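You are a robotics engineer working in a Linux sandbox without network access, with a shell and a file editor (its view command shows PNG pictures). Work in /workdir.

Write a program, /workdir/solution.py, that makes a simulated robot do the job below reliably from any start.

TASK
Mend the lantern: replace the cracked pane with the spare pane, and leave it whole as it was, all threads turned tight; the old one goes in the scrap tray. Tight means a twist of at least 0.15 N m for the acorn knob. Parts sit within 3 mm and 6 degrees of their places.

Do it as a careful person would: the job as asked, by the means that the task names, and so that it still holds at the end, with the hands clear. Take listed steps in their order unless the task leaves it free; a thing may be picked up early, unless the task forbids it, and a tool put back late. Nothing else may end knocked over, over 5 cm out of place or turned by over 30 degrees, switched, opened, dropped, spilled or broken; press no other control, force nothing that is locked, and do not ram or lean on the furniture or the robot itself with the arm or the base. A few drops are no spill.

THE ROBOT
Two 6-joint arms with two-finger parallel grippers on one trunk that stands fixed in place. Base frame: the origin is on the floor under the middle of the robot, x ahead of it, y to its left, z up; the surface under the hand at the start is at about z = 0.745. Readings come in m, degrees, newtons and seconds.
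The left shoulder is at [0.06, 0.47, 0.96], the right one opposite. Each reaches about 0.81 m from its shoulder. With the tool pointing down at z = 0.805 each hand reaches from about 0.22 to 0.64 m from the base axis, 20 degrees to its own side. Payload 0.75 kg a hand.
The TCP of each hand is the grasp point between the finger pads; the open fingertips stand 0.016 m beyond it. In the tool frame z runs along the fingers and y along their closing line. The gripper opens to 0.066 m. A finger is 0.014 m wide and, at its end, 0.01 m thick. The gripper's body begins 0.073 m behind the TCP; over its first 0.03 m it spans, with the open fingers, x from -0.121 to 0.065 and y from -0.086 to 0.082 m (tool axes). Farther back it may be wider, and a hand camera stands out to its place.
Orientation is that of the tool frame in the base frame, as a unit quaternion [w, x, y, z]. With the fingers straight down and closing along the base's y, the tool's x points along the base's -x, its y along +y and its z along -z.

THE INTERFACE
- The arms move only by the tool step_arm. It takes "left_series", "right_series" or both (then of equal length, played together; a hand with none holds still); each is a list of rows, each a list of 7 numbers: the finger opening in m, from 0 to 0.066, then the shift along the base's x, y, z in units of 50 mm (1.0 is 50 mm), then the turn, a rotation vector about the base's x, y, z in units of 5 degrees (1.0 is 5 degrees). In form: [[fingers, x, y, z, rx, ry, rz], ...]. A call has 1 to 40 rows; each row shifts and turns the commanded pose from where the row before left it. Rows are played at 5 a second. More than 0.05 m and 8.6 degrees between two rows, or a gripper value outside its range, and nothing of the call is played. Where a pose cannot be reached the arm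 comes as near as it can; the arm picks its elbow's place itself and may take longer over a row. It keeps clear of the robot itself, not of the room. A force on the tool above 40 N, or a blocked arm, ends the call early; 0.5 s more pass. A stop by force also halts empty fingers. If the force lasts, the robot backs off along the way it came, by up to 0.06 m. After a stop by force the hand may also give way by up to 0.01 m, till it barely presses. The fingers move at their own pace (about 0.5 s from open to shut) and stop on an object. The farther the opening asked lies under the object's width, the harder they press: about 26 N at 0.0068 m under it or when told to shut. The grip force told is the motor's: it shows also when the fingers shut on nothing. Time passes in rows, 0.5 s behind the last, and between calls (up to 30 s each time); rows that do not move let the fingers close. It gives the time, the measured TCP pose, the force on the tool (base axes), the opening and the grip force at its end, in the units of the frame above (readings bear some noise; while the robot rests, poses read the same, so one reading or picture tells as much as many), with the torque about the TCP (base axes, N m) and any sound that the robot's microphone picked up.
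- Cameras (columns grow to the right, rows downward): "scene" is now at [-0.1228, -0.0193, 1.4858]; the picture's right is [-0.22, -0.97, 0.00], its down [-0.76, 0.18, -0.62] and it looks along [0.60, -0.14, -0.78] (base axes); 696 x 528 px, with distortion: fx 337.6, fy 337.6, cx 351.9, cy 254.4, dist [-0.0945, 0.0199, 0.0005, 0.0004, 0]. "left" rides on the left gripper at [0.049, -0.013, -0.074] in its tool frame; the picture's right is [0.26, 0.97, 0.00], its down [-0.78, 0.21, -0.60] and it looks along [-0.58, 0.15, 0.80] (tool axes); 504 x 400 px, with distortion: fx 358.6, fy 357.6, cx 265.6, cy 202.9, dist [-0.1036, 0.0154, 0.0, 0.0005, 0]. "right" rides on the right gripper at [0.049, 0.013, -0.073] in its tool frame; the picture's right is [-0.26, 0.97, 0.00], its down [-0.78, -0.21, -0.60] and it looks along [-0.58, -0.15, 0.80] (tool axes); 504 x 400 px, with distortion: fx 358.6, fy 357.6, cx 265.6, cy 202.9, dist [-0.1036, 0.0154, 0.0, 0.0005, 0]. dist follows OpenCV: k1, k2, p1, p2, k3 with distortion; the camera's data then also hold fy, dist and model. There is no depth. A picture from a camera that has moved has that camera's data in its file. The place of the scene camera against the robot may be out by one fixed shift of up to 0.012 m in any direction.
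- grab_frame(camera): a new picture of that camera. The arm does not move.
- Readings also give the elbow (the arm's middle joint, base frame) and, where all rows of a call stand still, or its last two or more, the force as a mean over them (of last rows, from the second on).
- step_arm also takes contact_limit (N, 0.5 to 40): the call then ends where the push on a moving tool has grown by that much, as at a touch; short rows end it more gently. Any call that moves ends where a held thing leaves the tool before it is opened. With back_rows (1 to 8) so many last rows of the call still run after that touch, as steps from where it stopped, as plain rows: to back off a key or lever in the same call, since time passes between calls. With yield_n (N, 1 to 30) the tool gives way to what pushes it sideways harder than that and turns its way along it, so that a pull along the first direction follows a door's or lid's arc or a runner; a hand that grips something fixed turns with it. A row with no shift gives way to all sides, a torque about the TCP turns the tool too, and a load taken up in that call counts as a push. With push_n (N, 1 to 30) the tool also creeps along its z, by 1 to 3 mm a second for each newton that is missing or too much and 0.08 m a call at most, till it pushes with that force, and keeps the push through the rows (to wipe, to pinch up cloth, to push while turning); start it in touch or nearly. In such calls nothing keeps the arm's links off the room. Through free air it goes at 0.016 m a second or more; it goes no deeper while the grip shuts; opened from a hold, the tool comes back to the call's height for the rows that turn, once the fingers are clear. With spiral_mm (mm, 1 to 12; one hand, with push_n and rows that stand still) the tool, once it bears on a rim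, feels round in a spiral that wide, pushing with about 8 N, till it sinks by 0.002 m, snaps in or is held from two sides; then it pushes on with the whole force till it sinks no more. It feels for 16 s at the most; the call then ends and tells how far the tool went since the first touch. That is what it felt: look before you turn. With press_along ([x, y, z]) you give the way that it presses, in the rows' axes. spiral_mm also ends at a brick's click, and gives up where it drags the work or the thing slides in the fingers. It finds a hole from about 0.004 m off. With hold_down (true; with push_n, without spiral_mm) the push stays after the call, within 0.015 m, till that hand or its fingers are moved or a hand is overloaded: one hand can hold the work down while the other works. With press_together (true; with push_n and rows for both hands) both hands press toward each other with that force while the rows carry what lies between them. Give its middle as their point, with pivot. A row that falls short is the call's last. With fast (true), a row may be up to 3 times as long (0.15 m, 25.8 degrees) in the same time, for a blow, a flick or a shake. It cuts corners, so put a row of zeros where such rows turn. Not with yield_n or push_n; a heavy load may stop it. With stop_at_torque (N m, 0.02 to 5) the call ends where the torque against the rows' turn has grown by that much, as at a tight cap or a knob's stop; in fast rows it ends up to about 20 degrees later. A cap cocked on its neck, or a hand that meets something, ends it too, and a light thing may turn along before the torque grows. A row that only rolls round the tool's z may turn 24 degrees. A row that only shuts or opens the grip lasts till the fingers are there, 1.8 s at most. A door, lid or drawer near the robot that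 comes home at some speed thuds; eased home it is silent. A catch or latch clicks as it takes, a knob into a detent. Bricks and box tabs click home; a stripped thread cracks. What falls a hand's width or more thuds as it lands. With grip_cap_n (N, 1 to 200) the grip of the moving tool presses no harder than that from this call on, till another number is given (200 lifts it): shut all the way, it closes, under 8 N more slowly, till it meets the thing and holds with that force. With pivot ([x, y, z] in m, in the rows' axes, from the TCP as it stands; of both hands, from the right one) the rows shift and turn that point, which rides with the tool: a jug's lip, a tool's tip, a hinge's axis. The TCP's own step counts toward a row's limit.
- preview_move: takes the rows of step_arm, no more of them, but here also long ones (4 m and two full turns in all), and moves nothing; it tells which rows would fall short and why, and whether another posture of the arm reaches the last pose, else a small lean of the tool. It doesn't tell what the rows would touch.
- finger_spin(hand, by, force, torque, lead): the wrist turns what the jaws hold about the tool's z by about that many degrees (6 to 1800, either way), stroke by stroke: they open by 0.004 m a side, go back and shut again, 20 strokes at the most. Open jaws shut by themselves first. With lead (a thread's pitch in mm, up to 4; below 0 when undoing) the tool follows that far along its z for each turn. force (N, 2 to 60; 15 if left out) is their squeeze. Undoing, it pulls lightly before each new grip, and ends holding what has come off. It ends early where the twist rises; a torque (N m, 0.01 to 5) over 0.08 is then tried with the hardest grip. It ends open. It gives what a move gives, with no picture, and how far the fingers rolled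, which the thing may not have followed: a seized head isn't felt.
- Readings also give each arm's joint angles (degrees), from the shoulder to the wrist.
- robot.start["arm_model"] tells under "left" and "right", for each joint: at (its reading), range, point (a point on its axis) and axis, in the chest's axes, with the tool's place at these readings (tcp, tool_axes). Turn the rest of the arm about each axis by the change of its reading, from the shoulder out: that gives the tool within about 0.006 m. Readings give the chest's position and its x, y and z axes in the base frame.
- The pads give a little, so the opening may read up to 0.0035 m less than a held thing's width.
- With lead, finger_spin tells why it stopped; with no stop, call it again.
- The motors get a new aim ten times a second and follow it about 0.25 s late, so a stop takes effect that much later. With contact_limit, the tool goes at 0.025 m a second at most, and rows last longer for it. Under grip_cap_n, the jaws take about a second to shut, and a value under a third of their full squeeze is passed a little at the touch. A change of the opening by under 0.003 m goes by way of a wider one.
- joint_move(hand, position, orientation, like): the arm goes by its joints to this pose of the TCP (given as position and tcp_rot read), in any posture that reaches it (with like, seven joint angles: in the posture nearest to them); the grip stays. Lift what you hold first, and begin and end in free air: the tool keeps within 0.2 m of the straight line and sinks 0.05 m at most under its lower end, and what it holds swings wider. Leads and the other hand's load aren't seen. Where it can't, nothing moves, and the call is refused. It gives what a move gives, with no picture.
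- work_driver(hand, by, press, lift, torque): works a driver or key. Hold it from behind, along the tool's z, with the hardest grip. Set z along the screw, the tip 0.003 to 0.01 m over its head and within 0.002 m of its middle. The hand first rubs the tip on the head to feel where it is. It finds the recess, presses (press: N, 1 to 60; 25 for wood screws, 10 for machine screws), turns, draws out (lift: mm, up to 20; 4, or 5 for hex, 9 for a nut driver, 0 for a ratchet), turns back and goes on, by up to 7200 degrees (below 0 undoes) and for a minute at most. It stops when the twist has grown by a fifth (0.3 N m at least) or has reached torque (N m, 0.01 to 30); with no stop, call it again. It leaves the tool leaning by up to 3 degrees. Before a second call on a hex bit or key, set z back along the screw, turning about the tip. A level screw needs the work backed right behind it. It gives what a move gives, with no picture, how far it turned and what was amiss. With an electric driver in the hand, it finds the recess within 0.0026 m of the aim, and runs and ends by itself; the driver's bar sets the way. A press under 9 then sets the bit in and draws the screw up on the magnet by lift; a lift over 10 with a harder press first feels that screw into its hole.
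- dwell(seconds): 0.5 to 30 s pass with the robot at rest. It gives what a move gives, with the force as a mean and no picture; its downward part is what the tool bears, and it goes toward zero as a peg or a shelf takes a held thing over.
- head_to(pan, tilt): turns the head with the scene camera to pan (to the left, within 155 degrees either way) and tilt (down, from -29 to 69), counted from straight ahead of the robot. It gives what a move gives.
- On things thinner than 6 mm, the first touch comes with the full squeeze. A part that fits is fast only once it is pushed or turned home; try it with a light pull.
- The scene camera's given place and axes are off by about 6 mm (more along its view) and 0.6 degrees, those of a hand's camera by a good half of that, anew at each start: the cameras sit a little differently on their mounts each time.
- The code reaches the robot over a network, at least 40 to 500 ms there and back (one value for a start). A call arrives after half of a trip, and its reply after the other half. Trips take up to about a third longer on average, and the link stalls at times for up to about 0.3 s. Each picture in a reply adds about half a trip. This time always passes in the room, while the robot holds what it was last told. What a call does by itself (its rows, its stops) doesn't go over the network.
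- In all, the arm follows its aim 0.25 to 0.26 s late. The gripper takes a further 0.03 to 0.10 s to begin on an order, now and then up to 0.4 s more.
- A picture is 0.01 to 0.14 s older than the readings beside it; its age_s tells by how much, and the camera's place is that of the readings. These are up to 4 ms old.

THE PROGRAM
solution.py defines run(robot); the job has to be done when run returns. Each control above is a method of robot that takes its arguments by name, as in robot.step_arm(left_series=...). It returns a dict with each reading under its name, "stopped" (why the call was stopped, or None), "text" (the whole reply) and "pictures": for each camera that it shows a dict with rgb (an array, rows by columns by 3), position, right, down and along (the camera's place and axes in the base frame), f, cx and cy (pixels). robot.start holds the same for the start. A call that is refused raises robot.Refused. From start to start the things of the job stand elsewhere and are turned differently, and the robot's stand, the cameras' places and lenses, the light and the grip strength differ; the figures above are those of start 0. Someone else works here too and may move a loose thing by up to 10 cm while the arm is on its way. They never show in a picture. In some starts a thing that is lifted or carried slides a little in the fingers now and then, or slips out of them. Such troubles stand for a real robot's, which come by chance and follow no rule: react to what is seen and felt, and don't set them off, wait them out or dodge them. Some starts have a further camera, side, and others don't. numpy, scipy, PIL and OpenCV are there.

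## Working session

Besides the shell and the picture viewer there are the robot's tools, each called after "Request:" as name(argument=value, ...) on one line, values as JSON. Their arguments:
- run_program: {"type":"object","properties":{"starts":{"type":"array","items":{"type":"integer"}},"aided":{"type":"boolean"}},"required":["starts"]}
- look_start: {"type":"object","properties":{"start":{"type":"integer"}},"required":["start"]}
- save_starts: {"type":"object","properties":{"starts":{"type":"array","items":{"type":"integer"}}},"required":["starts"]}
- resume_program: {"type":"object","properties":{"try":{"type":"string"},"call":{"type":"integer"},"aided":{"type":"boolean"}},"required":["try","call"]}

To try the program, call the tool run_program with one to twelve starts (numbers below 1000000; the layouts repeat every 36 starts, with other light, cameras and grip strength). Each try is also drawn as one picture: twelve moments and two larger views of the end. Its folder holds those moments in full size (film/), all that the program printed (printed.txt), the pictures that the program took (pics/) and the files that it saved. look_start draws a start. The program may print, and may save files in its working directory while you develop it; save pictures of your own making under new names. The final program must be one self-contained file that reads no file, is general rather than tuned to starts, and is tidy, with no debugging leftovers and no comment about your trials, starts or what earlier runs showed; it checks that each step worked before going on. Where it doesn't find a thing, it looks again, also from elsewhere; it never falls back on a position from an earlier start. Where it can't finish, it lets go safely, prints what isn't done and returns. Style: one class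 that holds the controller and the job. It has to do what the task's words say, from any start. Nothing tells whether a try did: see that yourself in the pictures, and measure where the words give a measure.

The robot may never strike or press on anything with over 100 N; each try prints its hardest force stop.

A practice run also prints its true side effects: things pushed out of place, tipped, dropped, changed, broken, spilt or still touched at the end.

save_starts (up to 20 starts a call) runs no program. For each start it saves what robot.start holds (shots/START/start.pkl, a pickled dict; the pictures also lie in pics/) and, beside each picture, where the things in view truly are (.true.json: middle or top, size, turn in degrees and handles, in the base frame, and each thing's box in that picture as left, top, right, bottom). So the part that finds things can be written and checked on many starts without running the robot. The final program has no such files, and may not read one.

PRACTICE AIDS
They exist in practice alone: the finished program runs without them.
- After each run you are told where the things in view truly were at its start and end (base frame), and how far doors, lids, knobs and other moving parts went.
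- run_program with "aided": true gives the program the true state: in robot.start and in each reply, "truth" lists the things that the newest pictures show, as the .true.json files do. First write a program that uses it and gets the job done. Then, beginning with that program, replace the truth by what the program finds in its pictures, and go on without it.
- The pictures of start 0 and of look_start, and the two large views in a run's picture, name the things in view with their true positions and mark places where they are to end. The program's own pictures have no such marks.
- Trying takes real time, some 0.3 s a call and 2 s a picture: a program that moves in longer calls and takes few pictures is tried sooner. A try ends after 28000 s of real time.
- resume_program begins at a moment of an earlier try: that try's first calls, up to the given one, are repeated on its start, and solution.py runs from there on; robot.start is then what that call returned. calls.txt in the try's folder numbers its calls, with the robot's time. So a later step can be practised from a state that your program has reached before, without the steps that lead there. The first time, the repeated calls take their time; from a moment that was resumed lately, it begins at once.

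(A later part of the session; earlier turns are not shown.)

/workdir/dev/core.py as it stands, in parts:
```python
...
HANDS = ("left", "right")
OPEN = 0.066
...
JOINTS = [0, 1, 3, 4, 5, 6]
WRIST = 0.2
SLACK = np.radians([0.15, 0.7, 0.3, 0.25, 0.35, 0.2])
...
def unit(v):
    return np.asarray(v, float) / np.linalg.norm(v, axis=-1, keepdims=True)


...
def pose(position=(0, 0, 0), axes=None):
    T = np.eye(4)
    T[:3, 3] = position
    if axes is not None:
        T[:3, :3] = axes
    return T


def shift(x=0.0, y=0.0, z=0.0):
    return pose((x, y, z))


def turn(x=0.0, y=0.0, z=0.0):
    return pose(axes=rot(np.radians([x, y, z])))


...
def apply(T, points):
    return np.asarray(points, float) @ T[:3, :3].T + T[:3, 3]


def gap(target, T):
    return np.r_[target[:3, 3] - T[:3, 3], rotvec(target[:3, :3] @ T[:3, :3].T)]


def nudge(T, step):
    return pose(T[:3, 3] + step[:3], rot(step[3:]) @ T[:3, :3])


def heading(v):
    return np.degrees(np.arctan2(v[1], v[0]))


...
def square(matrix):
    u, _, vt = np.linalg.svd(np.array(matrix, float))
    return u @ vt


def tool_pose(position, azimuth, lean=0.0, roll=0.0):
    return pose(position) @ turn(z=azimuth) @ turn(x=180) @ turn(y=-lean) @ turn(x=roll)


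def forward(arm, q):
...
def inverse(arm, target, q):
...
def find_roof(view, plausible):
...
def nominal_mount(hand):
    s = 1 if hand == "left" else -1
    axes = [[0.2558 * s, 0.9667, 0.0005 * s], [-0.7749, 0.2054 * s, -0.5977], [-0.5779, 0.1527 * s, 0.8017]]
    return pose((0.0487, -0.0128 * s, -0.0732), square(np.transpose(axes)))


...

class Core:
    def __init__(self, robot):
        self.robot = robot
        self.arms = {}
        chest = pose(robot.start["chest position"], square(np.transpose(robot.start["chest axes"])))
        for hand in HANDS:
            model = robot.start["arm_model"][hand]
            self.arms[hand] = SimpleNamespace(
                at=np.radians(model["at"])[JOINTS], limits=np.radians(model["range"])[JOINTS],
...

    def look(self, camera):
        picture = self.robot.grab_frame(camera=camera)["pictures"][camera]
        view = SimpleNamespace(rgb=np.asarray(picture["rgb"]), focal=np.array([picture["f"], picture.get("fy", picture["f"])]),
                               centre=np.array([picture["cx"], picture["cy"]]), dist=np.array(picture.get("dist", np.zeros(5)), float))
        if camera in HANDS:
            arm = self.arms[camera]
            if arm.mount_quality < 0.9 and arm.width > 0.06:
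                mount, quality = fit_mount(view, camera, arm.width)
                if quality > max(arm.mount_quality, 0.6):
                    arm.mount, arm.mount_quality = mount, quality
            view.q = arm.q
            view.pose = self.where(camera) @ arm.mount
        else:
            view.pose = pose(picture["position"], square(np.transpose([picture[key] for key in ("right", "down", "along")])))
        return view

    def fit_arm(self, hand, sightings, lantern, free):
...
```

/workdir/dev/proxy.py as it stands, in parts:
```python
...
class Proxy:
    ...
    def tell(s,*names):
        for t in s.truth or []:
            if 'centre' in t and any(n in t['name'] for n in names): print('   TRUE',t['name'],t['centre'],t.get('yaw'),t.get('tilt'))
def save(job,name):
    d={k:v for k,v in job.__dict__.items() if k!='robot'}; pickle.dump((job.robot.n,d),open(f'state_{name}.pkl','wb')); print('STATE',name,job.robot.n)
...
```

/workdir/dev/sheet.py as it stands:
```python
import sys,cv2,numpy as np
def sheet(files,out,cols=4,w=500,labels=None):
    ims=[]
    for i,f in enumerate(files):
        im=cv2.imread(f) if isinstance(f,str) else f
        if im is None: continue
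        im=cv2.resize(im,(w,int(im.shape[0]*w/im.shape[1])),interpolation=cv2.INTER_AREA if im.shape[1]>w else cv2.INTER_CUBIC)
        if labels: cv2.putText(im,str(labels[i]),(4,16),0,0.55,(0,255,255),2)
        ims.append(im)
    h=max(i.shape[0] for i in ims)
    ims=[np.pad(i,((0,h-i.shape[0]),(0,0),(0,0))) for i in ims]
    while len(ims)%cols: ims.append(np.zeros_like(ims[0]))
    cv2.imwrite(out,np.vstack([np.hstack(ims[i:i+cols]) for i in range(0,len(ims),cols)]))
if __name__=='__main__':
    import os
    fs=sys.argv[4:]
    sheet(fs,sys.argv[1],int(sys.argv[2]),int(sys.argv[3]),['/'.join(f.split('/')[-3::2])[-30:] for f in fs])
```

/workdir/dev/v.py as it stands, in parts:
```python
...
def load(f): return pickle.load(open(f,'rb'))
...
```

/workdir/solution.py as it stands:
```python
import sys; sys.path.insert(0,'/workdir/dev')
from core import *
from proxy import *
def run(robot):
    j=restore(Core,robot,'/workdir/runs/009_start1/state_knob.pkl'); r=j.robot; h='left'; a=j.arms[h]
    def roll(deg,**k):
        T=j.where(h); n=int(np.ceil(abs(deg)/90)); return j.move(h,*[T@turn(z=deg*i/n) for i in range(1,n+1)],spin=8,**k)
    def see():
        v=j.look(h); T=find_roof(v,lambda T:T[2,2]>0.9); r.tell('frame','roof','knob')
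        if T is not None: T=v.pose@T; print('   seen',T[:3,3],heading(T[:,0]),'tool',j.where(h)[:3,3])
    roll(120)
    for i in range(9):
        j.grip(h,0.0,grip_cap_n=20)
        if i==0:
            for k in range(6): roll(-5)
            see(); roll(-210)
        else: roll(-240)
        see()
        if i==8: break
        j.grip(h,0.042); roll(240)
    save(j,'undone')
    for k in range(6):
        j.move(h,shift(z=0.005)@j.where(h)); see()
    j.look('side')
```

View /workdir/dev/a.png

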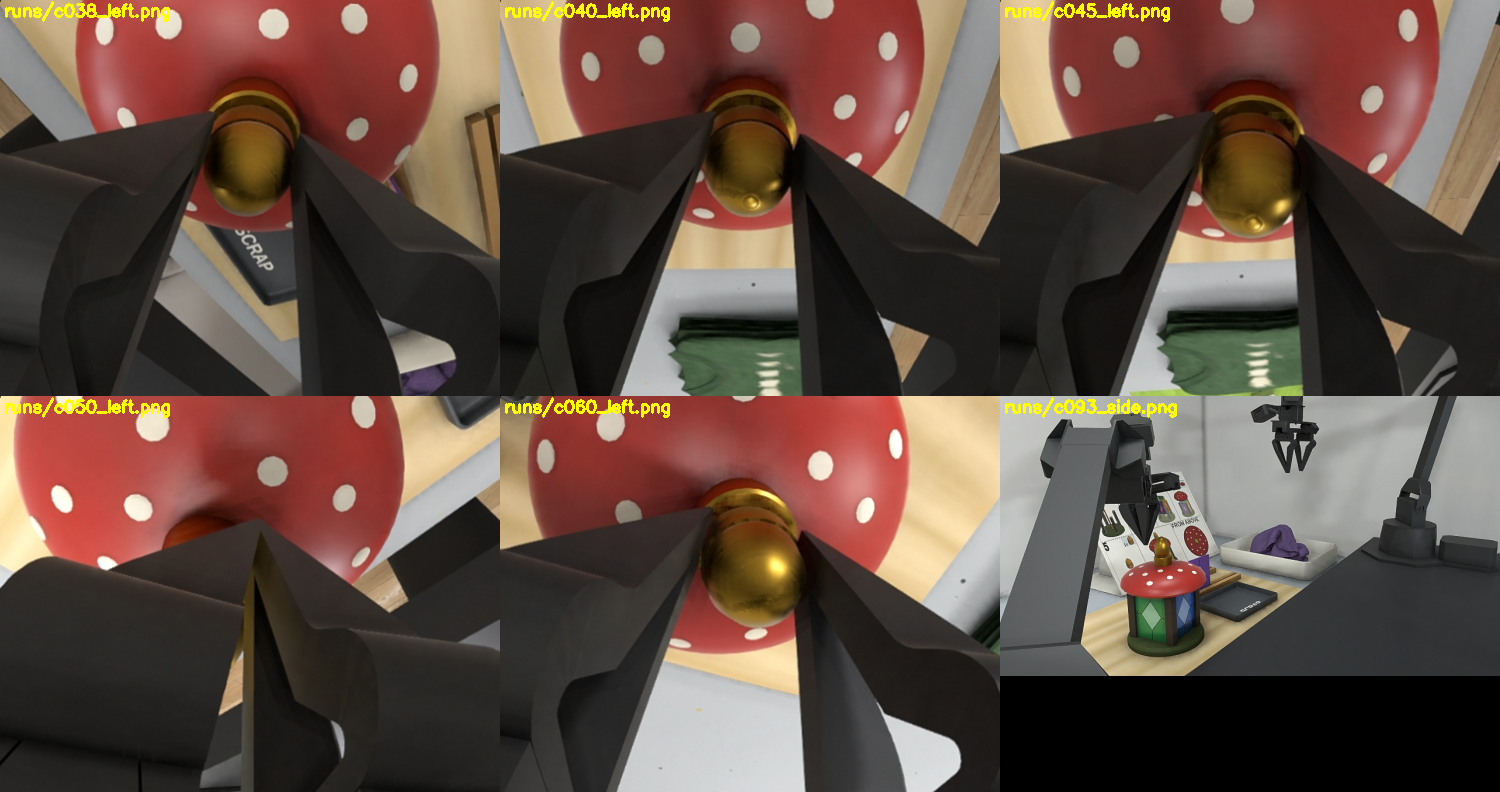

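```bash
cd /workdir; ls shots/0 shots/0/pics; python3 - <<'E'
import json,glob
d=json.load(open(glob.glob('/workdir/shots/0/**/*scene.true.json',recursive=True)[0]))
print(json.dumps(d)[:2500])
E
cat dev/tab.py
```

```text
shots/0:
pics
start.pkl

shots/0/pics:
000_left.json
000_left.png
000_left.true.json
000_right.json
000_right.png
000_right.true.json
000_scene.json
000_scene.png
000_scene.true.json
{"time_s": 0.0, "things": [{"name": "lantern frame", "centre": [0.479, 0.105, 0.838], "size": [0.14, 0.14, 0.169], "yaw": -86.0, "tilt": 0, "foot_top_z": [0.754, 0.923], "box": [235, 235, 288, 275]}, {"name": "spare pane", "centre": [0.553, -0.094, 0.8], "size": [0.07, 0.003, 0.092], "yaw": -87.0, "tilt": 2, "foot_top_z": [0.754, 0.846], "box": [314, 195, 341, 222]}, {"name": "toadstool roof", "centre": [0.479, 0.105, 0.887], "size": [0.15, 0.146, 0.05], "yaw": -86.0, "tilt": 0, "foot_top_z": [0.862, 0.912], "box": [221, 202, 282, 250]}, {"name": "acorn knob", "centre": [0.479, 0.105, 0.928], "size": [0.026, 0.026, 0.033], "yaw": -86.0, "tilt": 0, "foot_top_z": [0.912, 0.945], "box": [241, 201, 253, 215]}, {"name": "cracked pane", "centre": [0.44, 0.102, 0.814], "size": [0.07, 0.003, 0.092], "yaw": -86.0, "tilt": 0, "foot_top_z": [0.768, 0.86], "box": [244, 242, 275, 265]}, {"name": "scrap tray", "top": [0.434, -0.165, 0.758], "size": [0.14, 0.116], "yaw": -87.0}, {"name": "scrap tray", "centre": [0.434, -0.165, 0.763], "size": [0.15, 0.125, 0.018], "yaw": -87.0, "tilt": 0, "foot_top_z": [0.754, 0.772], "box": [331, 223, 396, 271]}, {"name": "lantern project board", "centre": [0.511, 0.019, 0.756], "size": [0.58, 0.32, 0.023], "yaw": -87.0, "tilt": 0, "foot_top_z": [0.745, 0.768], "box": [186, 185, 410, 316]}]}
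import pickle,json,glob,numpy as np
np.set_printoptions(precision=2,suppress=True)
for s in range(40):
    d=pickle.load(open(f'shots/{s}/start.pkl','rb'))
    T={}
    for f in glob.glob(f'shots/{s}/pics/*.true.json'):
        for t in json.load(open(f))['things']:
            if 'centre' in t: T[t['name']]=t
    print(s,'sc',d['pictures']['scene']['position'],round(d['pictures']['scene']['f']),'head' if d.get('head pan, tilt') else '-',end=' ')
    print(' '.join(f"{n[:9]} {T[n]['centre'][:2]} {T[n].get('yaw'):.0f}" if n in T else n+' ?' for n in ['lantern frame','cracked pane','spare pane','scrap tray','lantern project board']), T['lantern frame']['foot_top_z'][0])
```

```bash
cd /workdir; cat > dev/maps.py <<'E'
import json,glob,numpy as np,cv2,sys
sys.path.insert(0,'/workdir/dev')
from sheet import sheet
def truth(s):
    T={}
    for f in glob.glob(f'/workdir/shots/{s}/pics/*.true.json'):
        for t in json.load(open(f))['things']:
            if 'centre' in t: T[t['name']]=t
    return T
if __name__=='__main__':
    ims=[]
    for s in range(36):
        T=truth(s); im=np.full((240,330,3),255,np.uint8); K=400
        px=lambda p:(int(165-p[1]*K),int(240-(p[0]-0.15)*K))
        def box(t,c,sz=None):
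            a=np.radians(t['yaw']);u=np.array([np.cos(a),np.sin(a)]);v=np.array([-u[1],u[0]]);sz=t['size'];c0=np.array(t['centre'][:2])
            cv2.polylines(im,[np.array([px(c0+i*u*sz[0]/2+j*v*sz[1]/2) for i,j in((1,1),(1,-1),(-1,-1),(-1,1))])],True,c,2)
        for n,c in(('lantern project board',(120,180,220)),('scrap tray',(0,0,0)),('spare pane',(255,0,200)),('cracked pane',(255,0,200))):
            if n in T: box(T[n],c)
        cv2.circle(im,px(T['lantern frame']['centre']),int(.07*K),(0,150,0),2)
        for y in(.47,-.47): cv2.circle(im,px((.06,y)),int(.565*K),(200,200,200),1)
        cv2.circle(im,px((.06,-.47)),int(.68*K),(200,200,255),1)
        cv2.putText(im,str(s),(3,20),0,.6,(0,0,0),2); im[-1]=0; im[:,-1]=0
        ims.append(im)
    sheet(ims,'/workdir/dev/a.png',6,330)
E
python3 dev/maps.py
```

```text
(no output)
```

View /workdir/dev/a.png

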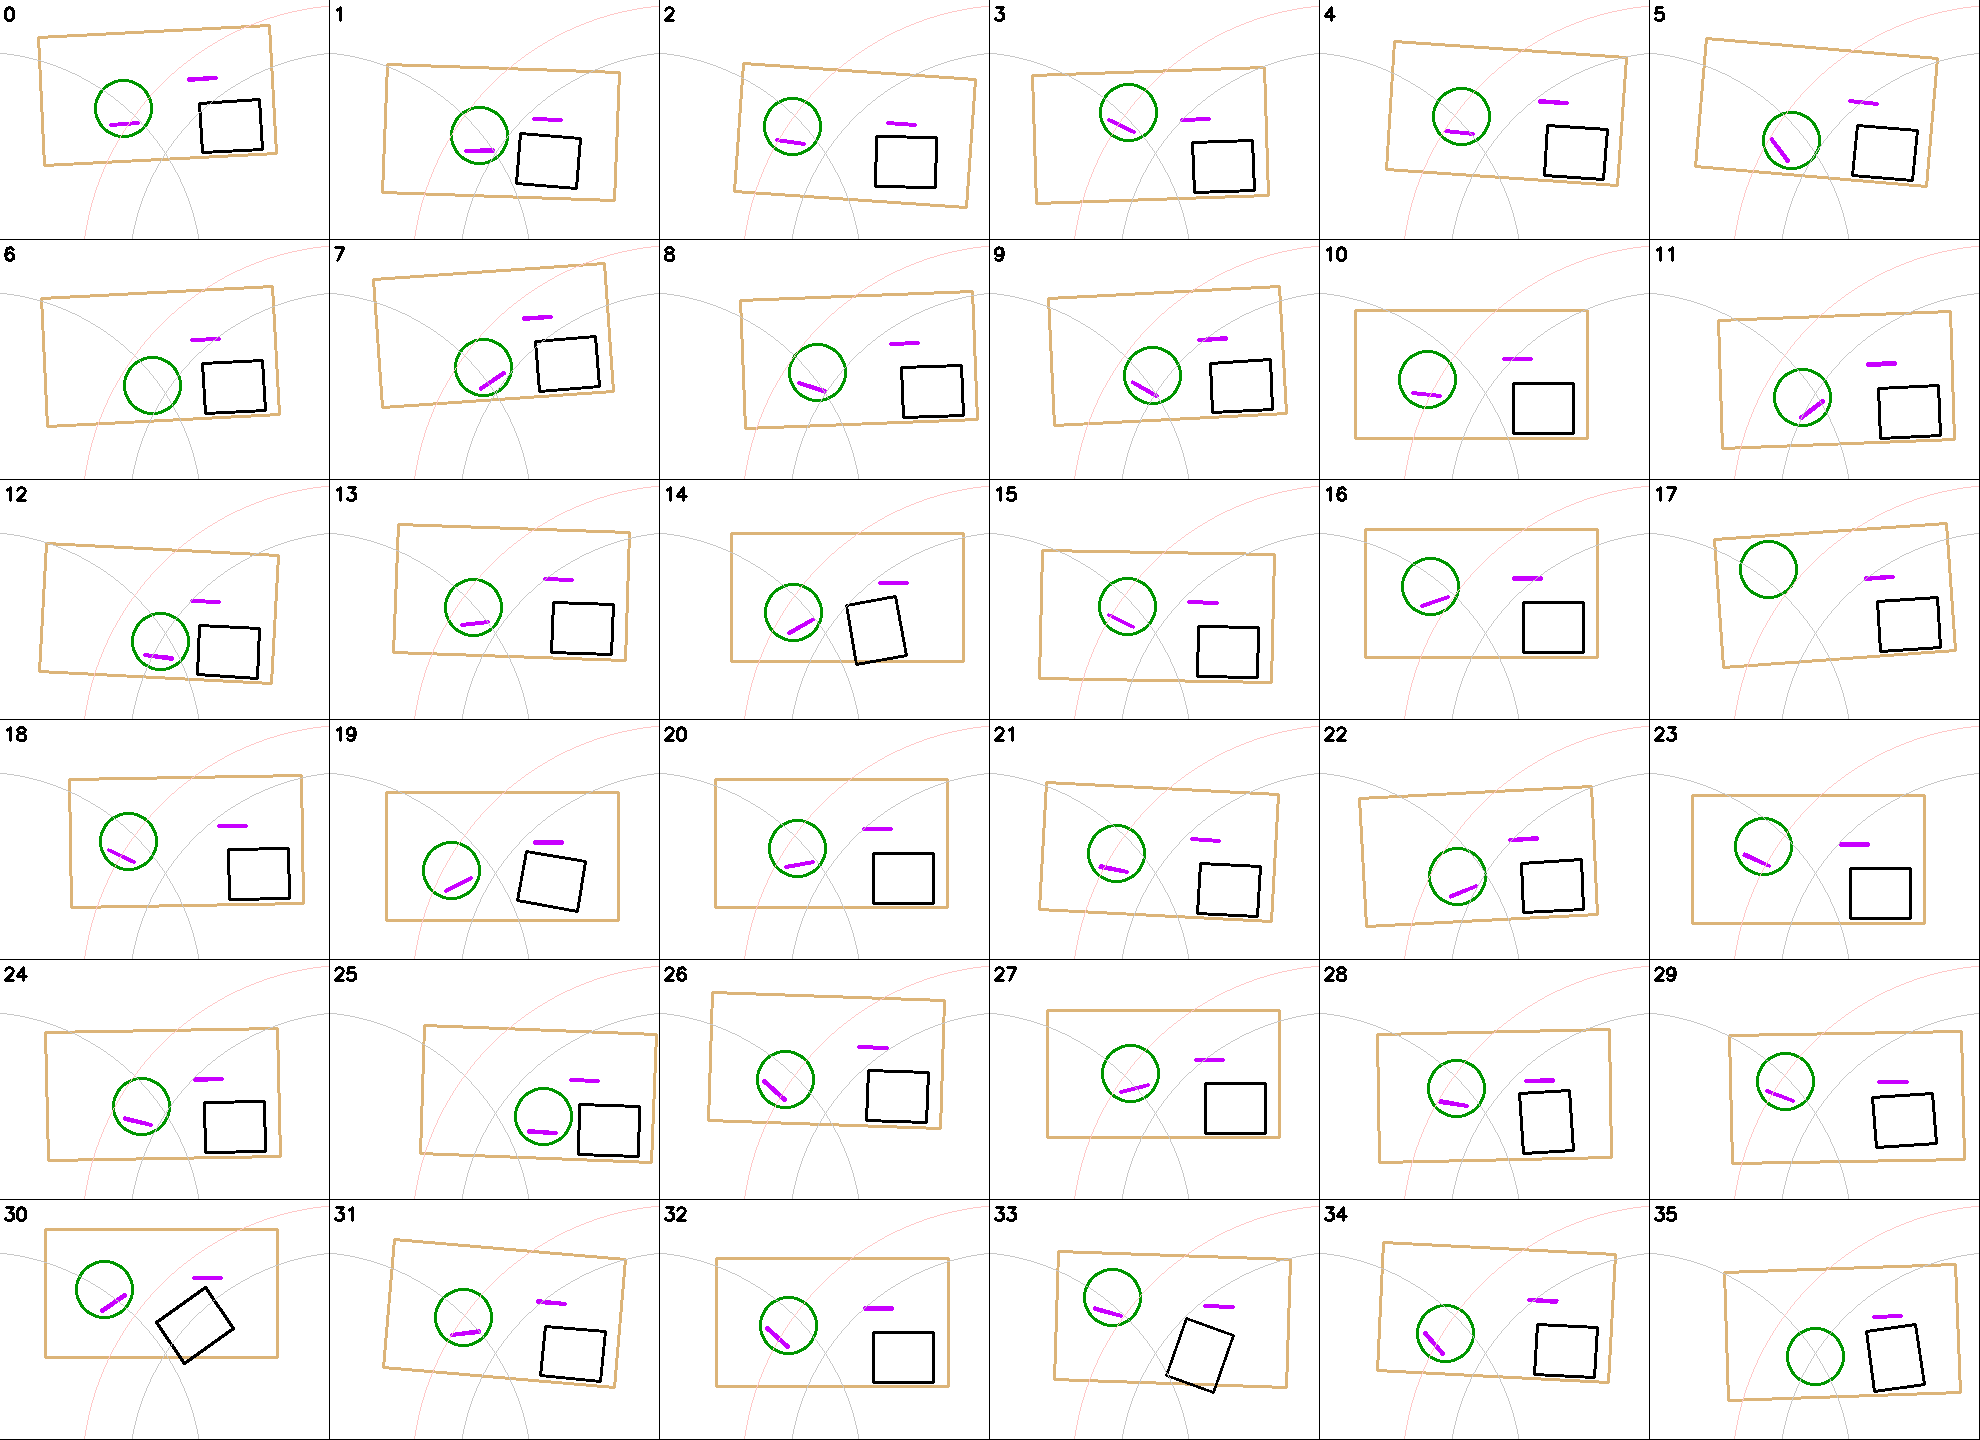

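```bash
cd /workdir; cat runs/009_start1/solution.py; cp dev/core.py dev/sol.py; python3 - <<'E'
s=open('/workdir/dev/sol.py').read()
i=s.index('class Core:')
s=s[:i]+'''class LanternMender:
    def __init__(self, robot):
        self.robot = robot
        self.arms = {}
        chest = pose(robot.start["chest position"], square(np.transpose(robot.start["chest axes"])))
        for hand in HANDS:
            model = robot.start["arm_model"][hand]
            self.arms[hand] = SimpleNamespace(
                at=np.radians(model["at"])[JOINTS], limits=np.radians(model["range"])[JOINTS],
                points=apply(chest, np.array(model["point"])[JOINTS]), axes=unit(np.array(model["axis"])[JOINTS]) @ chest[:3, :3].T,
                tool=chest @ pose(model["tcp"], square(np.transpose(model["tool_axes"]))),
                offsets=np.zeros(6), base=np.zeros(3), mount=nominal_mount(hand), mount_quality=0.0, slack=np.zeros(6), opening=OPEN)
        self.read(robot.start)
        for arm in self.arms.values():
            arm.aim = arm.q
        self.sightings, self.placings = [], []

    def read(self, reply):
        for hand, arm in self.arms.items():
            w, x, y, z = reply[hand + "_tcp_rot"]
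            told = pose(reply[hand + "_position"], Rotation.from_quat([x, y, z, w]).as_matrix())
            arm.q = inverse(arm, told, np.radians(reply[hand + "_joint angles"])[JOINTS])
            arm.width = reply[hand + "_grip_width"]
            arm.force = np.array(reply[hand + "_ft_force"])
            arm.twist = np.array(reply[hand + "_ft_torque"]) @ told[:3, 2]
        return reply

    def where(self, hand, q=None):
        arm = self.arms[hand]
        return shift(*arm.base) @ forward(arm, (arm.q if q is None else q) + arm.offsets)[0]

    def joints_for(self, hand, target, seed):
        arm = self.arms[hand]
        return inverse(arm, shift(*-arm.base) @ target, seed + arm.offsets) - arm.offsets

    def stretch(self, hand, T):
        arm = self.arms[hand]
        return np.linalg.norm(T[:3, 3] - WRIST * T[:3, 2] - arm.base - arm.points[1])

    def play(self, hand, aims, rest=1, **options):
        arm = self.arms[hand]
        poses = [forward(arm, q)[0] for q in (arm.aim, *aims)]
        rows = []
        for before, after in zip(poses, poses[1:]):
            step = gap(after, before) / np.r_[[0.05] * 3, [np.radians(5)] * 3]
            parts = int(np.ceil(max(np.linalg.norm(step[:3]) / 0.98, np.linalg.norm(step[3:]) / 1.7, 1e-3)))
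            rows += [[float(arm.opening), *map(float, step / parts)]] * parts
        rows += [[float(arm.opening), 0, 0, 0, 0, 0, 0]] * rest
        for first in range(0, len(rows), 40):
            reply = self.read(self.robot.step_arm(**{hand + "_series": rows[first:first + 40]}, **options))
            if reply["stopped"]:
                arm.aim, arm.slack = arm.q, np.zeros(6)
                return reply["stopped"]
        arm.aim = aims[-1] if len(aims) else arm.aim
        return None

    def move(self, hand, *targets, speed=0.025, spin=7.0, opening=None, **options):
        arm = self.arms[hand]
        if opening is not None:
            arm.opening = opening
        here, q, slack, aims = self.where(hand), arm.q, arm.slack, []
        bias = arm.aim - q - slack
        for target in targets:
            step = gap(target, here)
            count = int(np.ceil(max(np.linalg.norm(step[:3]) / speed, np.degrees(np.linalg.norm(step[3:])) / spin, 1e-3)))
            for i in range(1, count + 1):
                ahead = self.joints_for(hand, nudge(here, step * i / count), q)
                slack = np.clip(slack + ahead - q, -SLACK, SLACK)
                q = ahead
                aims.append(q + slack + bias)
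            here = target
        stopped = self.play(hand, aims, **options)
        if not stopped:
            arm.slack = np.clip(q + slack - arm.q, -SLACK, SLACK)
        return stopped

    def spin(self, hand, angle, speed=8.0, **options):
        arm = self.arms[hand]
        end = np.r_[arm.aim[:5], np.radians(angle)]
        count = int(np.ceil(np.degrees(abs(end[5] - arm.aim[5])) / speed + 1e-6))
        return self.play(hand, np.linspace(arm.aim, end, count + 1)[1:], **options)

    def settle(self, hand, target, across=0.0006, height=0.0015, angle=0.6, tries=7):
        for _ in range(tries):
            error = gap(target, self.where(hand))
            if np.linalg.norm(error[:2]) < across and abs(error[2]) < height and np.degrees(np.linalg.norm(error[3:])) < angle:
                return True
            self.move(hand, target)
        return False

    def grip(self, hand, opening, rest=2, **options):
        self.arms[hand].opening = opening
        self.play(hand, [], rest=rest, **options)
        return self.arms[hand].width

'''+s[s.index('    def look(self, camera):'):]
open('/workdir/dev/sol.py','w').write(s)
E
sed -i 's/^        for arm in self.arms.values():\n            arm.aim/&/' dev/sol.py; grep -n "def " dev/sol.py | tail -15
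```

```text
import sys; sys.path.insert(0,'/workdir/dev')
from core import *
from proxy import *
def run(robot):
    r=Proxy(robot); j=Core(r); r.job=j; h='left'
    up=lambda T:T[2,2]>0.95 and abs(T[2,3]-BOARD_Z)<0.03
    v=j.look('scene'); L=v.pose@find_roof(v,up); L=pose([*L[:2,3],BOARD_Z])@turn(z=heading(L[:,0])); print(L[:3,3],heading(L[:,0]))
    j.move('right',tool_pose([0.3,-0.3,1.05],180))
    S=[]
    for az,lean,dist in[(135,15,0.3),(180,0,0.22),(135,0,0.2),(90,0,0.22),(135,-10,0.17),(135,0,0.16)]:
        T=tool_pose([0,0,0],az,lean); T[:3,3]=apply(L,[0,0,0.135])-T[:3,:3]@([0.049,0,-0.073]+dist*np.array([-0.58,0,0.8])); T[2,3]=max(T[2,3],0.99)
        print(j.stretch(h,T)); j.move(h,T); v=j.look(h); S.append((v.q,find_roof(v,up)))
    L,e=j.fit_arm(h,S,L,True); a=j.arms[h]; print(L[:3,3],heading(L[:,0]),e,np.degrees(a.offsets),a.base,a.mount_quality)
    j.L=L
    def go(T,**k):
        for i in range(6):
            j.move(h,T); e=gap(T,j.where(h)); print('   err',(e[:3]*1e3).round(1),np.degrees(e[3:]).round(2))
            if np.linalg.norm(e[:2])<0.0005 and abs(e[2])<0.001: break
    go(tool_pose(apply(L,[0,0,0.21]),135)); v=j.look(h); print(gap(v.pose@find_roof(v,up),L))
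    go(tool_pose(apply(L,[0,0,0.177]),135)); v=j.look(h); j.look('side')
    save(j,'knob')
    print(j.grip(h,0.0,grip_cap_n=10)); j.look(h); j.look('side')
    for i in range(3):
        rep=j.read(r.finger_spin(hand=h,by=-360,force=20,lead=-1.5)); print(rep['text'][-400:]); j.look('side'); j.look(h); r.tell('frame','roof','knob')
237:def fit_mount(view, hand, width):
254:        def misfit(step):
264:    def __init__(self, robot):
280:    def read(self, reply):
290:    def where(self, hand, q=None):
294:    def joints_for(self, hand, target, seed):
298:    def stretch(self, hand, T):
302:    def play(self, hand, aims, rest=1, **options):
319:    def move(self, hand, *targets, speed=0.025, spin=7.0, opening=None, **options):
339:    def spin(self, hand, angle, speed=8.0, **options):
345:    def settle(self, hand, target, across=0.0006, height=0.0015, angle=0.6, tries=7):
353:    def grip(self, hand, opening, rest=2, **options):
358:    def look(self, camera):
374:    def fit_arm(self, hand, sightings, lantern, free):
377:        def misfit(x):
```

```bash
cd /workdir; cat > solution.py <<'E'
import sys; sys.path.insert(0,'/workdir/dev')
from sol import *
from proxy import *
def run(robot):
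    r=Proxy(robot); j=LanternMender(r); r.job=j; h='left'
    up=lambda T:T[2,2]>0.95 and abs(T[2,3]-BOARD_Z)<0.03
    v=j.look('scene'); L=v.pose@find_roof(v,up); L=pose([*L[:2,3],BOARD_Z])@turn(z=heading(L[:,0])); print(L[:3,3],heading(L[:,0]))
    j.move('right',tool_pose([0.3,-0.3,1.05],180))
    S=[]
    for az,lean,dist in[(135,15,0.3),(180,0,0.22),(135,0,0.2),(90,0,0.22),(135,-10,0.17),(135,0,0.16)]:
        T=tool_pose([0,0,0],az,lean); T[:3,3]=apply(L,[0,0,0.135])-T[:3,:3]@([0.049,0,-0.073]+dist*np.array([-0.58,0,0.8])); T[2,3]=max(T[2,3],0.99)
        j.move(h,T); v=j.look(h); S.append((v.q,find_roof(v,up)))
    L,e=j.fit_arm(h,S,L,True); a=j.arms[h]; print(L[:3,3],heading(L[:,0]),e,np.degrees(a.offsets),a.base,a.mount_quality)
    j.L=L
    def see():
        v=j.look(h); T=find_roof(v,lambda T:T[2,2]>0.9); r.tell('frame','roof','knob')
        if T is not None: T=v.pose@T; print('   seen',T[:3,3],heading(T[:,0]),T[:2,2],'tool',j.where(h)[:3,3],j.where(h)[:2,2])
        print('   q',np.degrees(a.q),'aim-q',np.degrees(a.aim-a.q))
    j.settle(h,tool_pose(apply(L,[0,0,0.21]),135)); see()
    j.settle(h,tool_pose(apply(L,[0,0,0.178]),135)); see()
    j.grip(h,0.045); j.spin(h,-150); see()
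    save(j,'knob')
    for i in range(4):
        j.grip(h,0.0,grip_cap_n=20)
        j.spin(h,150); see()
        j.grip(h,0.045); j.spin(h,-150); see()
E
```

```text
(no output)
```

Request:
run_program(starts=[1], aided=true)

```text
start 1: the program ran to its end; ended at 121 s after 52 calls; force stops 0; side effects: none; picture: runs/013_start1/film.png
truly, at the start (base frame, m): lantern frame middle [0.412, 0.039, 0.838], turned -89.0 degrees; spare pane middle [0.451, -0.131, 0.8], turned -92.0 degrees; blue pane middle [0.411, 0.078, 0.814], turned -179.0 degrees; toadstool roof middle [0.412, 0.039, 0.887], turned -89.0 degrees; acorn knob middle [0.412, 0.039, 0.928], turned -89.0 degrees; cracked pane middle [0.373, 0.038, 0.814], turned -89.0 degrees; scrap tray top [0.347, -0.134, 0.758], turned -95.0 degrees; scrap tray middle [0.347, -0.134, 0.763], turned -95.0 degrees; lantern project board middle [0.418, -0.015, 0.756], turned -92.0 degrees
truly, at the end (base frame, m): lantern frame middle [0.412, 0.038, 0.838], turned -71.0 degrees; spare pane middle [0.451, -0.131, 0.8], turned -92.0 degrees; green pane middle [0.449, 0.051, 0.814], turned 109.0 degrees; blue pane middle [0.399, 0.075, 0.814], turned -161.0 degrees; toadstool roof middle [0.411, 0.039, 0.887], turned -71.0 degrees; acorn knob middle [0.412, 0.038, 0.932], turned 17.0 degrees; cracked pane middle [0.375, 0.026, 0.814], turned -71.0 degrees; scrap tray top [0.347, -0.134, 0.758], turned -95.0 degrees; lantern project board middle [0.418, -0.015, 0.756], turned -92.0 degrees; scrap tray middle [0.347, -0.134, 0.763], turned -95.0 degrees; purple t-shirt middle [0.431, -0.488, 0.783]; laundry tray middle [0.427, -0.48, 0.772], turned -90.0 degrees; lantern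 leaflet middle [0.715, -0.235, 0.878], turned -87.0 degrees
```

```bash
cd /workdir; cut -c1-200 $(ls -d runs/*/ | tail -1)trace.txt | tail -n +16
```

```text
[0.4208 0.0443 0.754 ] -88.69873755044314 [0.6605 1.3942 0.3976 1.3805 0.5101 0.3688] [-0.0005  0.2846  0.1562 -2.0065 -1.4545 -2.0583] [-0.     -0.      0.0005] 0.9444444444444444
#15 t=21.2 step_arm {'left_series': 3} p=[0.4107, 0.0458, 0.9656] F=[-8.0, 9.1, -2.8] Tz=0.01 w=0.0658 gf=0.2 
#16 t=22.2 step_arm {'left_series': 2} p=[0.4126, 0.0435, 0.9664] F=[-5.2, 6.1, -1.0] Tz=-0.02 w=0.0658 gf=0.0 
#17 pic left
   TRUE lantern frame [0.412, 0.039, 0.838] -89.0 0
   TRUE toadstool roof [0.412, 0.039, 0.887] -89.0 0
   TRUE acorn knob [0.412, 0.039, 0.928] -89.0 0
   seen [0.4207 0.0444 0.7539] -88.57392803580348 [ 0.0011 -0.0006] tool [0.4209 0.0444 0.9631] [-0.0026 -0.0012]
   q [ 49.6475  47.2908  33.8043   2.1744 100.0191   7.1391] aim-q [ 0.4371  0.7248 -1.5117 -1.1907  0.0766 -0.0622]
#18 t=24.0 step_arm {'left_series': 3} p=[0.4137, 0.0407, 0.9297] F=[10.0, -12.0, 1.7] Tz=0.02 w=0.0658 gf=0.1 
#19 t=25.1 step_arm {'left_series': 2} p=[0.4125, 0.0416, 0.9342] F=[7.6, -9.6, 0.2] Tz=0.01 w=0.0658 gf=0.1 
#20 t=26.1 step_arm {'left_series': 2} p=[0.4138, 0.0434, 0.9358] F=[9.9, -11.5, 1.0] Tz=0.01 w=0.0658 gf=0.0 
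#21 t=27.2 step_arm {'left_series': 2} p=[0.4129, 0.0439, 0.9349] F=[7.3, -9.2, -0.1] Tz=0.03 w=0.0658 gf=0.0 
#22 t=28.3 step_arm {'left_series': 2} p=[0.4128, 0.0439, 0.9352] F=[7.4, -8.2, 0.0] Tz=-0.01 w=0.0658 gf=0.0 
#23 t=29.4 step_arm {'left_series': 2} p=[0.4115, 0.0432, 0.9357] F=[0.2, 0.2, -1.8] Tz=-0.01 w=0.0658 gf=0.1 
#24 t=30.4 step_arm {'left_series': 2} p=[0.4125, 0.042, 0.9395] F=[-4.9, 5.2, -2.1] Tz=0.03 w=0.0658 gf=0.1 
#25 pic left
   TRUE lantern frame [0.412, 0.039, 0.838] -89.0 0
   TRUE toadstool roof [0.412, 0.039, 0.887] -89.0 0
   TRUE acorn knob [0.412, 0.039, 0.928] -89.0 0
   seen [0.4207 0.0443 0.7538] -88.68273760875618 [0.0012 0.0008] tool [0.4207 0.0431 0.9363] [ 0.0044 -0.0056]
   q [49.7972 45.9449 41.4784  2.029  93.2371  6.7794] aim-q [ 0.1938 -0.5537 -0.2039 -0.9555 -0.1714  0.3583]
#26 t=32.1 step_arm {'left_series': 2} p=[0.4132, 0.0425, 0.9418] F=[-6.2, 6.6, -1.7] Tz=0.03 w=0.0452 gf=0.1 
#27 t=37.0 step_arm {'left_series': 21} p=[0.4139, 0.0438, 0.9447] F=[-6.7, 8.5, -1.4] Tz=0.01 w=0.0452 gf=0.0 
#28 pic left
   TRUE lantern frame [0.412, 0.039, 0.838] -89.0 0
   TRUE toadstool roof [0.412, 0.039, 0.887] -89.0 0
   TRUE acorn knob [0.412, 0.039, 0.928] -89.0 0
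   q [  50.1534   47.8446   36.9327    0.3779   97.2568 -149.6655] aim-q [-0.1623 -2.4535  4.3418  0.6956 -4.1911 -0.3345]
STATE knob 28
#29 t=39.2 step_arm {'left_series': 2, 'grip_cap_n': 20} p=[0.4135, 0.0426, 0.9441] F=[-4.3, 3.4, -0.4] Tz=0.03 w=0.0227 gf=18.0 
#30 t=47.7 step_arm {'left_series': 39} p=[0.4126, 0.0411, 0.9446] F=[-2.9, 3.4, 0.0] Tz=-0.04 w=0.0225 gf=17.7 
#31 pic left
   TRUE lantern frame [0.413, 0.037, 0.839] -82.0 1
   TRUE toadstool roof [0.413, 0.037, 0.888] -82.0 1
   TRUE acorn knob [0.412, 0.038, 0.93] -157.0 1
   seen [0.4202 0.0431 0.7544] -82.00030304696635 [0.0052 0.0038] tool [0.4209 0.0421 0.9416] [0.0289 0.0192]
   q [ 50.5558  46.5658  39.3241   0.0535  94.8879 149.6813] aim-q [-0.5647 -1.1746  1.9504  1.0199 -1.8222  0.3187]
#32 t=49.3 step_arm {'left_series': 2} p=[0.4126, 0.0416, 0.9439] F=[2.9, -4.3, 1.6] Tz=-0.01 w=0.0454 gf=0.0 
#33 t=57.8 step_arm {'left_series': 39} p=[0.4149, 0.0435, 0.9443] F=[-5.6, 6.2, -1.5] Tz=0.04 w=0.0454 gf=0.2 
#34 pic left
   TRUE lantern frame [0.413, 0.036, 0.838] -82.0 0
   TRUE toadstool roof [0.413, 0.037, 0.887] -82.0 0
   TRUE acorn knob [0.413, 0.036, 0.929] -157.0 0
   seen [0.4196 0.0427 0.7537] -81.95562321146883 [0.0107 0.0002] tool [0.4231 0.0445 0.9411] [0.007  0.0285]
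   q [  50.0069   48.1159   36.4995    0.6218   97.3596 -149.8969] aim-q [-0.0158 -2.7248  4.775   0.4517 -4.2939 -0.1031]
#35 t=60.3 step_arm {'left_series': 2, 'grip_cap_n': 20} p=[0.4134, 0.0411, 0.9435] F=[4.8, -6.4, 5.0] Tz=0.0 w=0.0223 gf=17.9 
#36 t=68.8 step_arm {'left_series': 39} p=[0.4138, 0.0435, 0.9444] F=[1.1, -0.1, 2.1] Tz=-0.06 w=0.0223 gf=17.9 
#37 pic left
   TRUE lantern frame [0.414, 0.039, 0.839] -80.0 0
   TRUE toadstool roof [0.414, 0.039, 0.887] -80.0 0
   TRUE acorn knob [0.414, 0.039, 0.93] 142.0 0
   seen [0.4207 0.0462 0.7539] -80.02657774489475 [ 0.0075 -0.0041] tool [0.422  0.0445 0.9414] [0.0317 0.0195]
   q [ 50.3507  46.0092  40.398   -0.081   94.2771 149.702 ] aim-q [-0.3596 -0.618   0.8765  1.1544 -1.2114  0.298 ]
#38 t=70.4 step_arm {'left_series': 2} p=[0.4141, 0.0437, 0.9445] F=[0.7, -0.4, 1.3] Tz=-0.02 w=0.0453 gf=0.2 
#39 t=78.9 step_arm {'left_series': 39} p=[0.4146, 0.0433, 0.9385] F=[5.3, -5.8, 1.9] Tz=-0.01 w=0.0453 gf=0.2 
#40 pic left
   TRUE lantern frame [0.414, 0.039, 0.838] -80.0 0
   TRUE toadstool roof [0.414, 0.039, 0.887] -80.0 0
   TRUE acorn knob [0.414, 0.039, 0.93] 142.0 0
   q [  50.05     48.3651   37.1505    0.6039   96.7811 -149.4118] aim-q [-0.0589 -2.974   4.124   0.4696 -3.7154 -0.5882]
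#41 t=81.2 step_arm {'left_series': 2, 'grip_cap_n': 20} p=[0.4137, 0.0434, 0.939] F=[-4.8, 5.4, 1.1] Tz=0.06 w=0.0238 gf=17.3 
#42 t=89.7 step_arm {'left_series': 39} p=[0.4123, 0.0448, 0.9397] F=[-3.9, 5.6, 0.1] Tz=-0.04 w=0.0234 gf=17.9 
#43 pic left
   TRUE lantern frame [0.412, 0.04, 0.839] -74.0 0
   TRUE toadstool roof [0.412, 0.041, 0.887] -74.0 0
   TRUE acorn knob [0.412, 0.04, 0.931] 75.0 0
   q [ 50.366   46.386   40.6085  -0.0298  94.6129 149.9701] aim-q [-0.3749 -0.9949  0.666   1.1033 -1.5472  0.0299]
#44 t=91.3 step_arm {'left_series': 2} p=[0.4131, 0.0438, 0.9418] F=[-5.0, 7.5, -2.7] Tz=-0.03 w=0.0444 gf=0.0 
#45 t=99.8 step_arm {'left_series': 39} p=[0.4145, 0.0441, 0.9445] F=[-7.2, 9.8, -2.1] Tz=0.03 w=0.0444 gf=0.1 
#46 pic left
   TRUE lantern frame [0.412, 0.04, 0.838] -74.0 0
   TRUE toadstool roof [0.412, 0.041, 0.887] -74.0 0
   TRUE acorn knob [0.412, 0.04, 0.931] 75.0 0
   q [  50.0846   47.9033   36.8608    0.3815   97.2704 -149.395 ] aim-q [-0.0935 -2.5122  4.4137  0.692  -4.2047 -0.605 ]
#47 t=101.8 step_arm {'left_series': 2, 'grip_cap_n': 20} p=[0.4147, 0.0434, 0.9437] F=[6.6, -7.7, 7.6] Tz=-0.02 w=0.0247 gf=18.8 
#48 t=110.3 step_arm {'left_series': 39} p=[0.4122, 0.041, 0.9435] F=[6.1, -8.2, 7.7] Tz=-0.04 w=0.0247 gf=17.7 
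#49 pic left
   TRUE lantern frame [0.412, 0.038, 0.838] -71.0 0
   TRUE toadstool roof [0.411, 0.039, 0.887] -71.0 0
   TRUE acorn knob [0.412, 0.038, 0.932] 17.0 0
   q [ 50.6009  46.3113  40.0081   0.035   94.3448 149.9603] aim-q [-0.6098 -0.9201  1.2664  1.0385 -1.2791  0.0397]
#50 t=111.9 step_arm {'left_series': 2} p=[0.412, 0.0418, 0.9426] F=[3.4, -4.7, 2.1] Tz=-0.03 w=0.0448 gf=0.1 
#51 t=120.4 step_arm {'left_series': 39} p=[0.4148, 0.0437, 0.9432] F=[-4.6, 6.1, -2.3] Tz=0.01 w=0.0448 gf=0.0 
#52 pic left
   TRUE lantern frame [0.412, 0.038, 0.838] -71.0 0
   TRUE toadstool roof [0.411, 0.039, 0.887] -71.0 0
   TRUE acorn knob [0.412, 0.038, 0.932] 17.0 0
   q [  50.0569   47.9568   37.0082    0.4664   96.9955 -149.5283] aim-q [-0.0658 -2.5657  4.2662  0.6071 -3.9298 -0.4717]
```

```bash
cd /workdir; cat > dev/t3.py <<'E'
import sys; sys.path.insert(0,'/workdir/dev')
from sol import *
import pickle
np.set_printoptions(precision=4,suppress=True,linewidth=200)
st=pickle.load(open('shots/1/start.pkl','rb'))
print(st['left_tcp_rot'],st['left_position'],st['left_joint angles'])
Q=lambda q:Rotation.from_quat([*q[1:],q[0]]).as_matrix()
R0=Q(st['left_tcp_rot']); R1=Q([0,0,1,0]); p=np.array(st['left_position'])
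f=open('runs/013_start1/calls.pkl','rb')
while True:
    try: n,name,k,r=pickle.load(f)
    except EOFError: break
    if 'left_series' in k:
        for row in k['left_series']:
            D=rot(np.radians(5)*np.array(row[4:])); R0=D@R0; R1=D@R1; p=p+0.05*np.array(row[1:4])
        if n>14 and n<42: print(n,'meas',Q(r['left_tcp_rot'])[:2,2],'A',R0[:2,2],'B',R1[:2,2],'dp',np.array(r['left_position'])-p)
for s in range(0,12):
    st=pickle.load(open(f'shots/{s}/start.pkl','rb')); print(st['left_tcp_rot'],st['right_tcp_rot'],st['left_position'],st['right_position'])
E
python3 dev/t3.py
```

```text
[-0.003, 0.002, 1.0, 0.007] [0.2666, 0.1124, 1.0763] [60.0, 11.4, 0.0, 72.1, 0.0, 97.4, 59.8]
15 meas [-0.0453 -0.0057] A [-0.0271 -0.0053] B [-0.0322 -0.0197] dp [-0.0027  0.0028  0.0002]
16 meas [-0.0404 -0.0099] A [-0.0168 -0.0061] B [-0.0219 -0.0204] dp [-0.0023  0.003  -0.0006]
18 meas [-0.0334 -0.0083] A [ 0.0001 -0.0223] B [-0.0051 -0.0366] dp [-0.002   0.0018 -0.0147]
19 meas [-0.0416 -0.0072] A [-0.0089 -0.0241] B [-0.0141 -0.0384] dp [-0.0021 -0.0005 -0.0157]
20 meas [-0.0341 -0.0102] A [-0.003  -0.0264] B [-0.0082 -0.0408] dp [-0.0014 -0.0001 -0.0151]
21 meas [-0.0404 -0.0098] A [-0.0094 -0.0244] B [-0.0146 -0.0387] dp [-0.0001  0.0009 -0.0152]
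22 meas [-0.0393 -0.0124] A [-0.0048 -0.0231] B [-0.01   -0.0374] dp [-0.0001  0.002  -0.0156]
23 meas [-0.0371 -0.0068] A [-0.0059 -0.0151] B [-0.011  -0.0295] dp [-0.0014  0.0018 -0.0124]
24 meas [-0.0337 -0.0146] A [-0.0106 -0.0163] B [-0.0157 -0.0306] dp [-0.002   0.0001 -0.0063]
26 meas [-0.0319 -0.0154] A [-0.0106 -0.0163] B [-0.0157 -0.0306] dp [-0.0013  0.0006 -0.004 ]
27 meas [-0.0284  0.0232] A [-0.012  -0.0154] B [-0.0129 -0.0002] dp [-0.0005  0.0019 -0.0011]
29 meas [-0.0274  0.0171] A [-0.012  -0.0154] B [-0.0129 -0.0002] dp [-0.0009  0.0007 -0.0017]
30 meas [-0.0094  0.0106] A [-0.0114 -0.0149] B [ 0.0014 -0.0065] dp [-0.0018 -0.0008 -0.0012]
32 meas [-0.0096  0.0134] A [-0.0114 -0.0149] B [ 0.0014 -0.0065] dp [-0.0018 -0.0003 -0.0019]
33 meas [-0.0311  0.0197] A [-0.012  -0.0154] B [-0.0129 -0.0002] dp [ 0.0005  0.0016 -0.0015]
35 meas [-0.0258  0.0148] A [-0.012  -0.0154] B [-0.0129 -0.0002] dp [-0.001  -0.0008 -0.0023]
36 meas [-0.0066  0.0108] A [-0.0114 -0.0149] B [ 0.0014 -0.0065] dp [-0.0006  0.0016 -0.0014]
38 meas [-0.0053  0.0123] A [-0.0114 -0.0149] B [ 0.0014 -0.0065] dp [-0.0003  0.0018 -0.0013]
39 meas [-0.0344  0.0242] A [-0.012  -0.0154] B [-0.0129 -0.0002] dp [ 0.0002  0.0014 -0.0073]
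41 meas [-0.0327  0.0219] A [-0.012  -0.0154] B [-0.0129 -0.0002] dp [-0.0007  0.0015 -0.0068]
[-0.005, 0.002, 1.0, 0.004] [-0.005, -0.003, 1.0, -0.006] [0.2939, 0.1972, 1.1353] [0.3319, -0.119, 1.0109]
[-0.003, 0.002, 1.0, 0.007] [-0.003, -0.002, 1.0, -0.005] [0.2666, 0.1124, 1.0763] [0.2695, -0.1026, 1.0791]
[-0.005, 0.002, 1.0, 0.007] [-0.004, -0.003, 1.0, -0.007] [0.3215, 0.1454, 1.0111] [0.2751, -0.0869, 1.0744]
[-0.003, 0.002, 1.0, 0.006] [-0.004, -0.003, 1.0, -0.007] [0.2646, 0.1173, 1.0761] [0.2768, -0.0805, 1.0701]
[-0.011, -0.002, 1.0, -0.01] [-0.004, -0.002, 1.0, -0.005] [0.3152, 0.7282, 1.0577] [0.3174, -0.1542, 1.0391]
[-0.005, 0.001, 1.0, 0.005] [-0.005, -0.003, 1.0, -0.007] [0.3184, 0.1523, 1.0335] [0.3402, -0.0929, 1.0423]
[-0.005, 0.001, 1.0, 0.006] [-0.005, -0.003, 1.0, -0.004] [0.314, 0.1631, 1.102] [0.3685, -0.1953, 1.0118]
[-0.004, 0.002, 1.0, 0.006] [-0.005, -0.002, 1.0, -0.005] [0.2725, 0.0961, 1.0722] [0.3654, -0.2019, 1.0432]
[-0.004, 0.002, 1.0, 0.007] [-0.005, -0.002, 1.0, -0.005] [0.2666, 0.1122, 1.0703] [0.3145, -0.1587, 1.0945]
[-0.004, 0.002, 1.0, 0.006] [-0.003, -0.002, 1.0, -0.005] [0.3251, 0.1373, 1.0114] [0.3273, -0.1314, 1.0114]
[-0.003, 0.001, 1.0, 0.004] [-0.006, -0.002, 1.0, -0.006] [0.3366, 0.2477, 1.1109] [0.3471, -0.0583, 1.0097]
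[-0.005, 0.003, 1.0, 0.007] [-0.004, -0.002, 1.0, -0.005] [0.3379, 0.1012, 1.0105] [0.3293, -0.1261, 1.0113]
```

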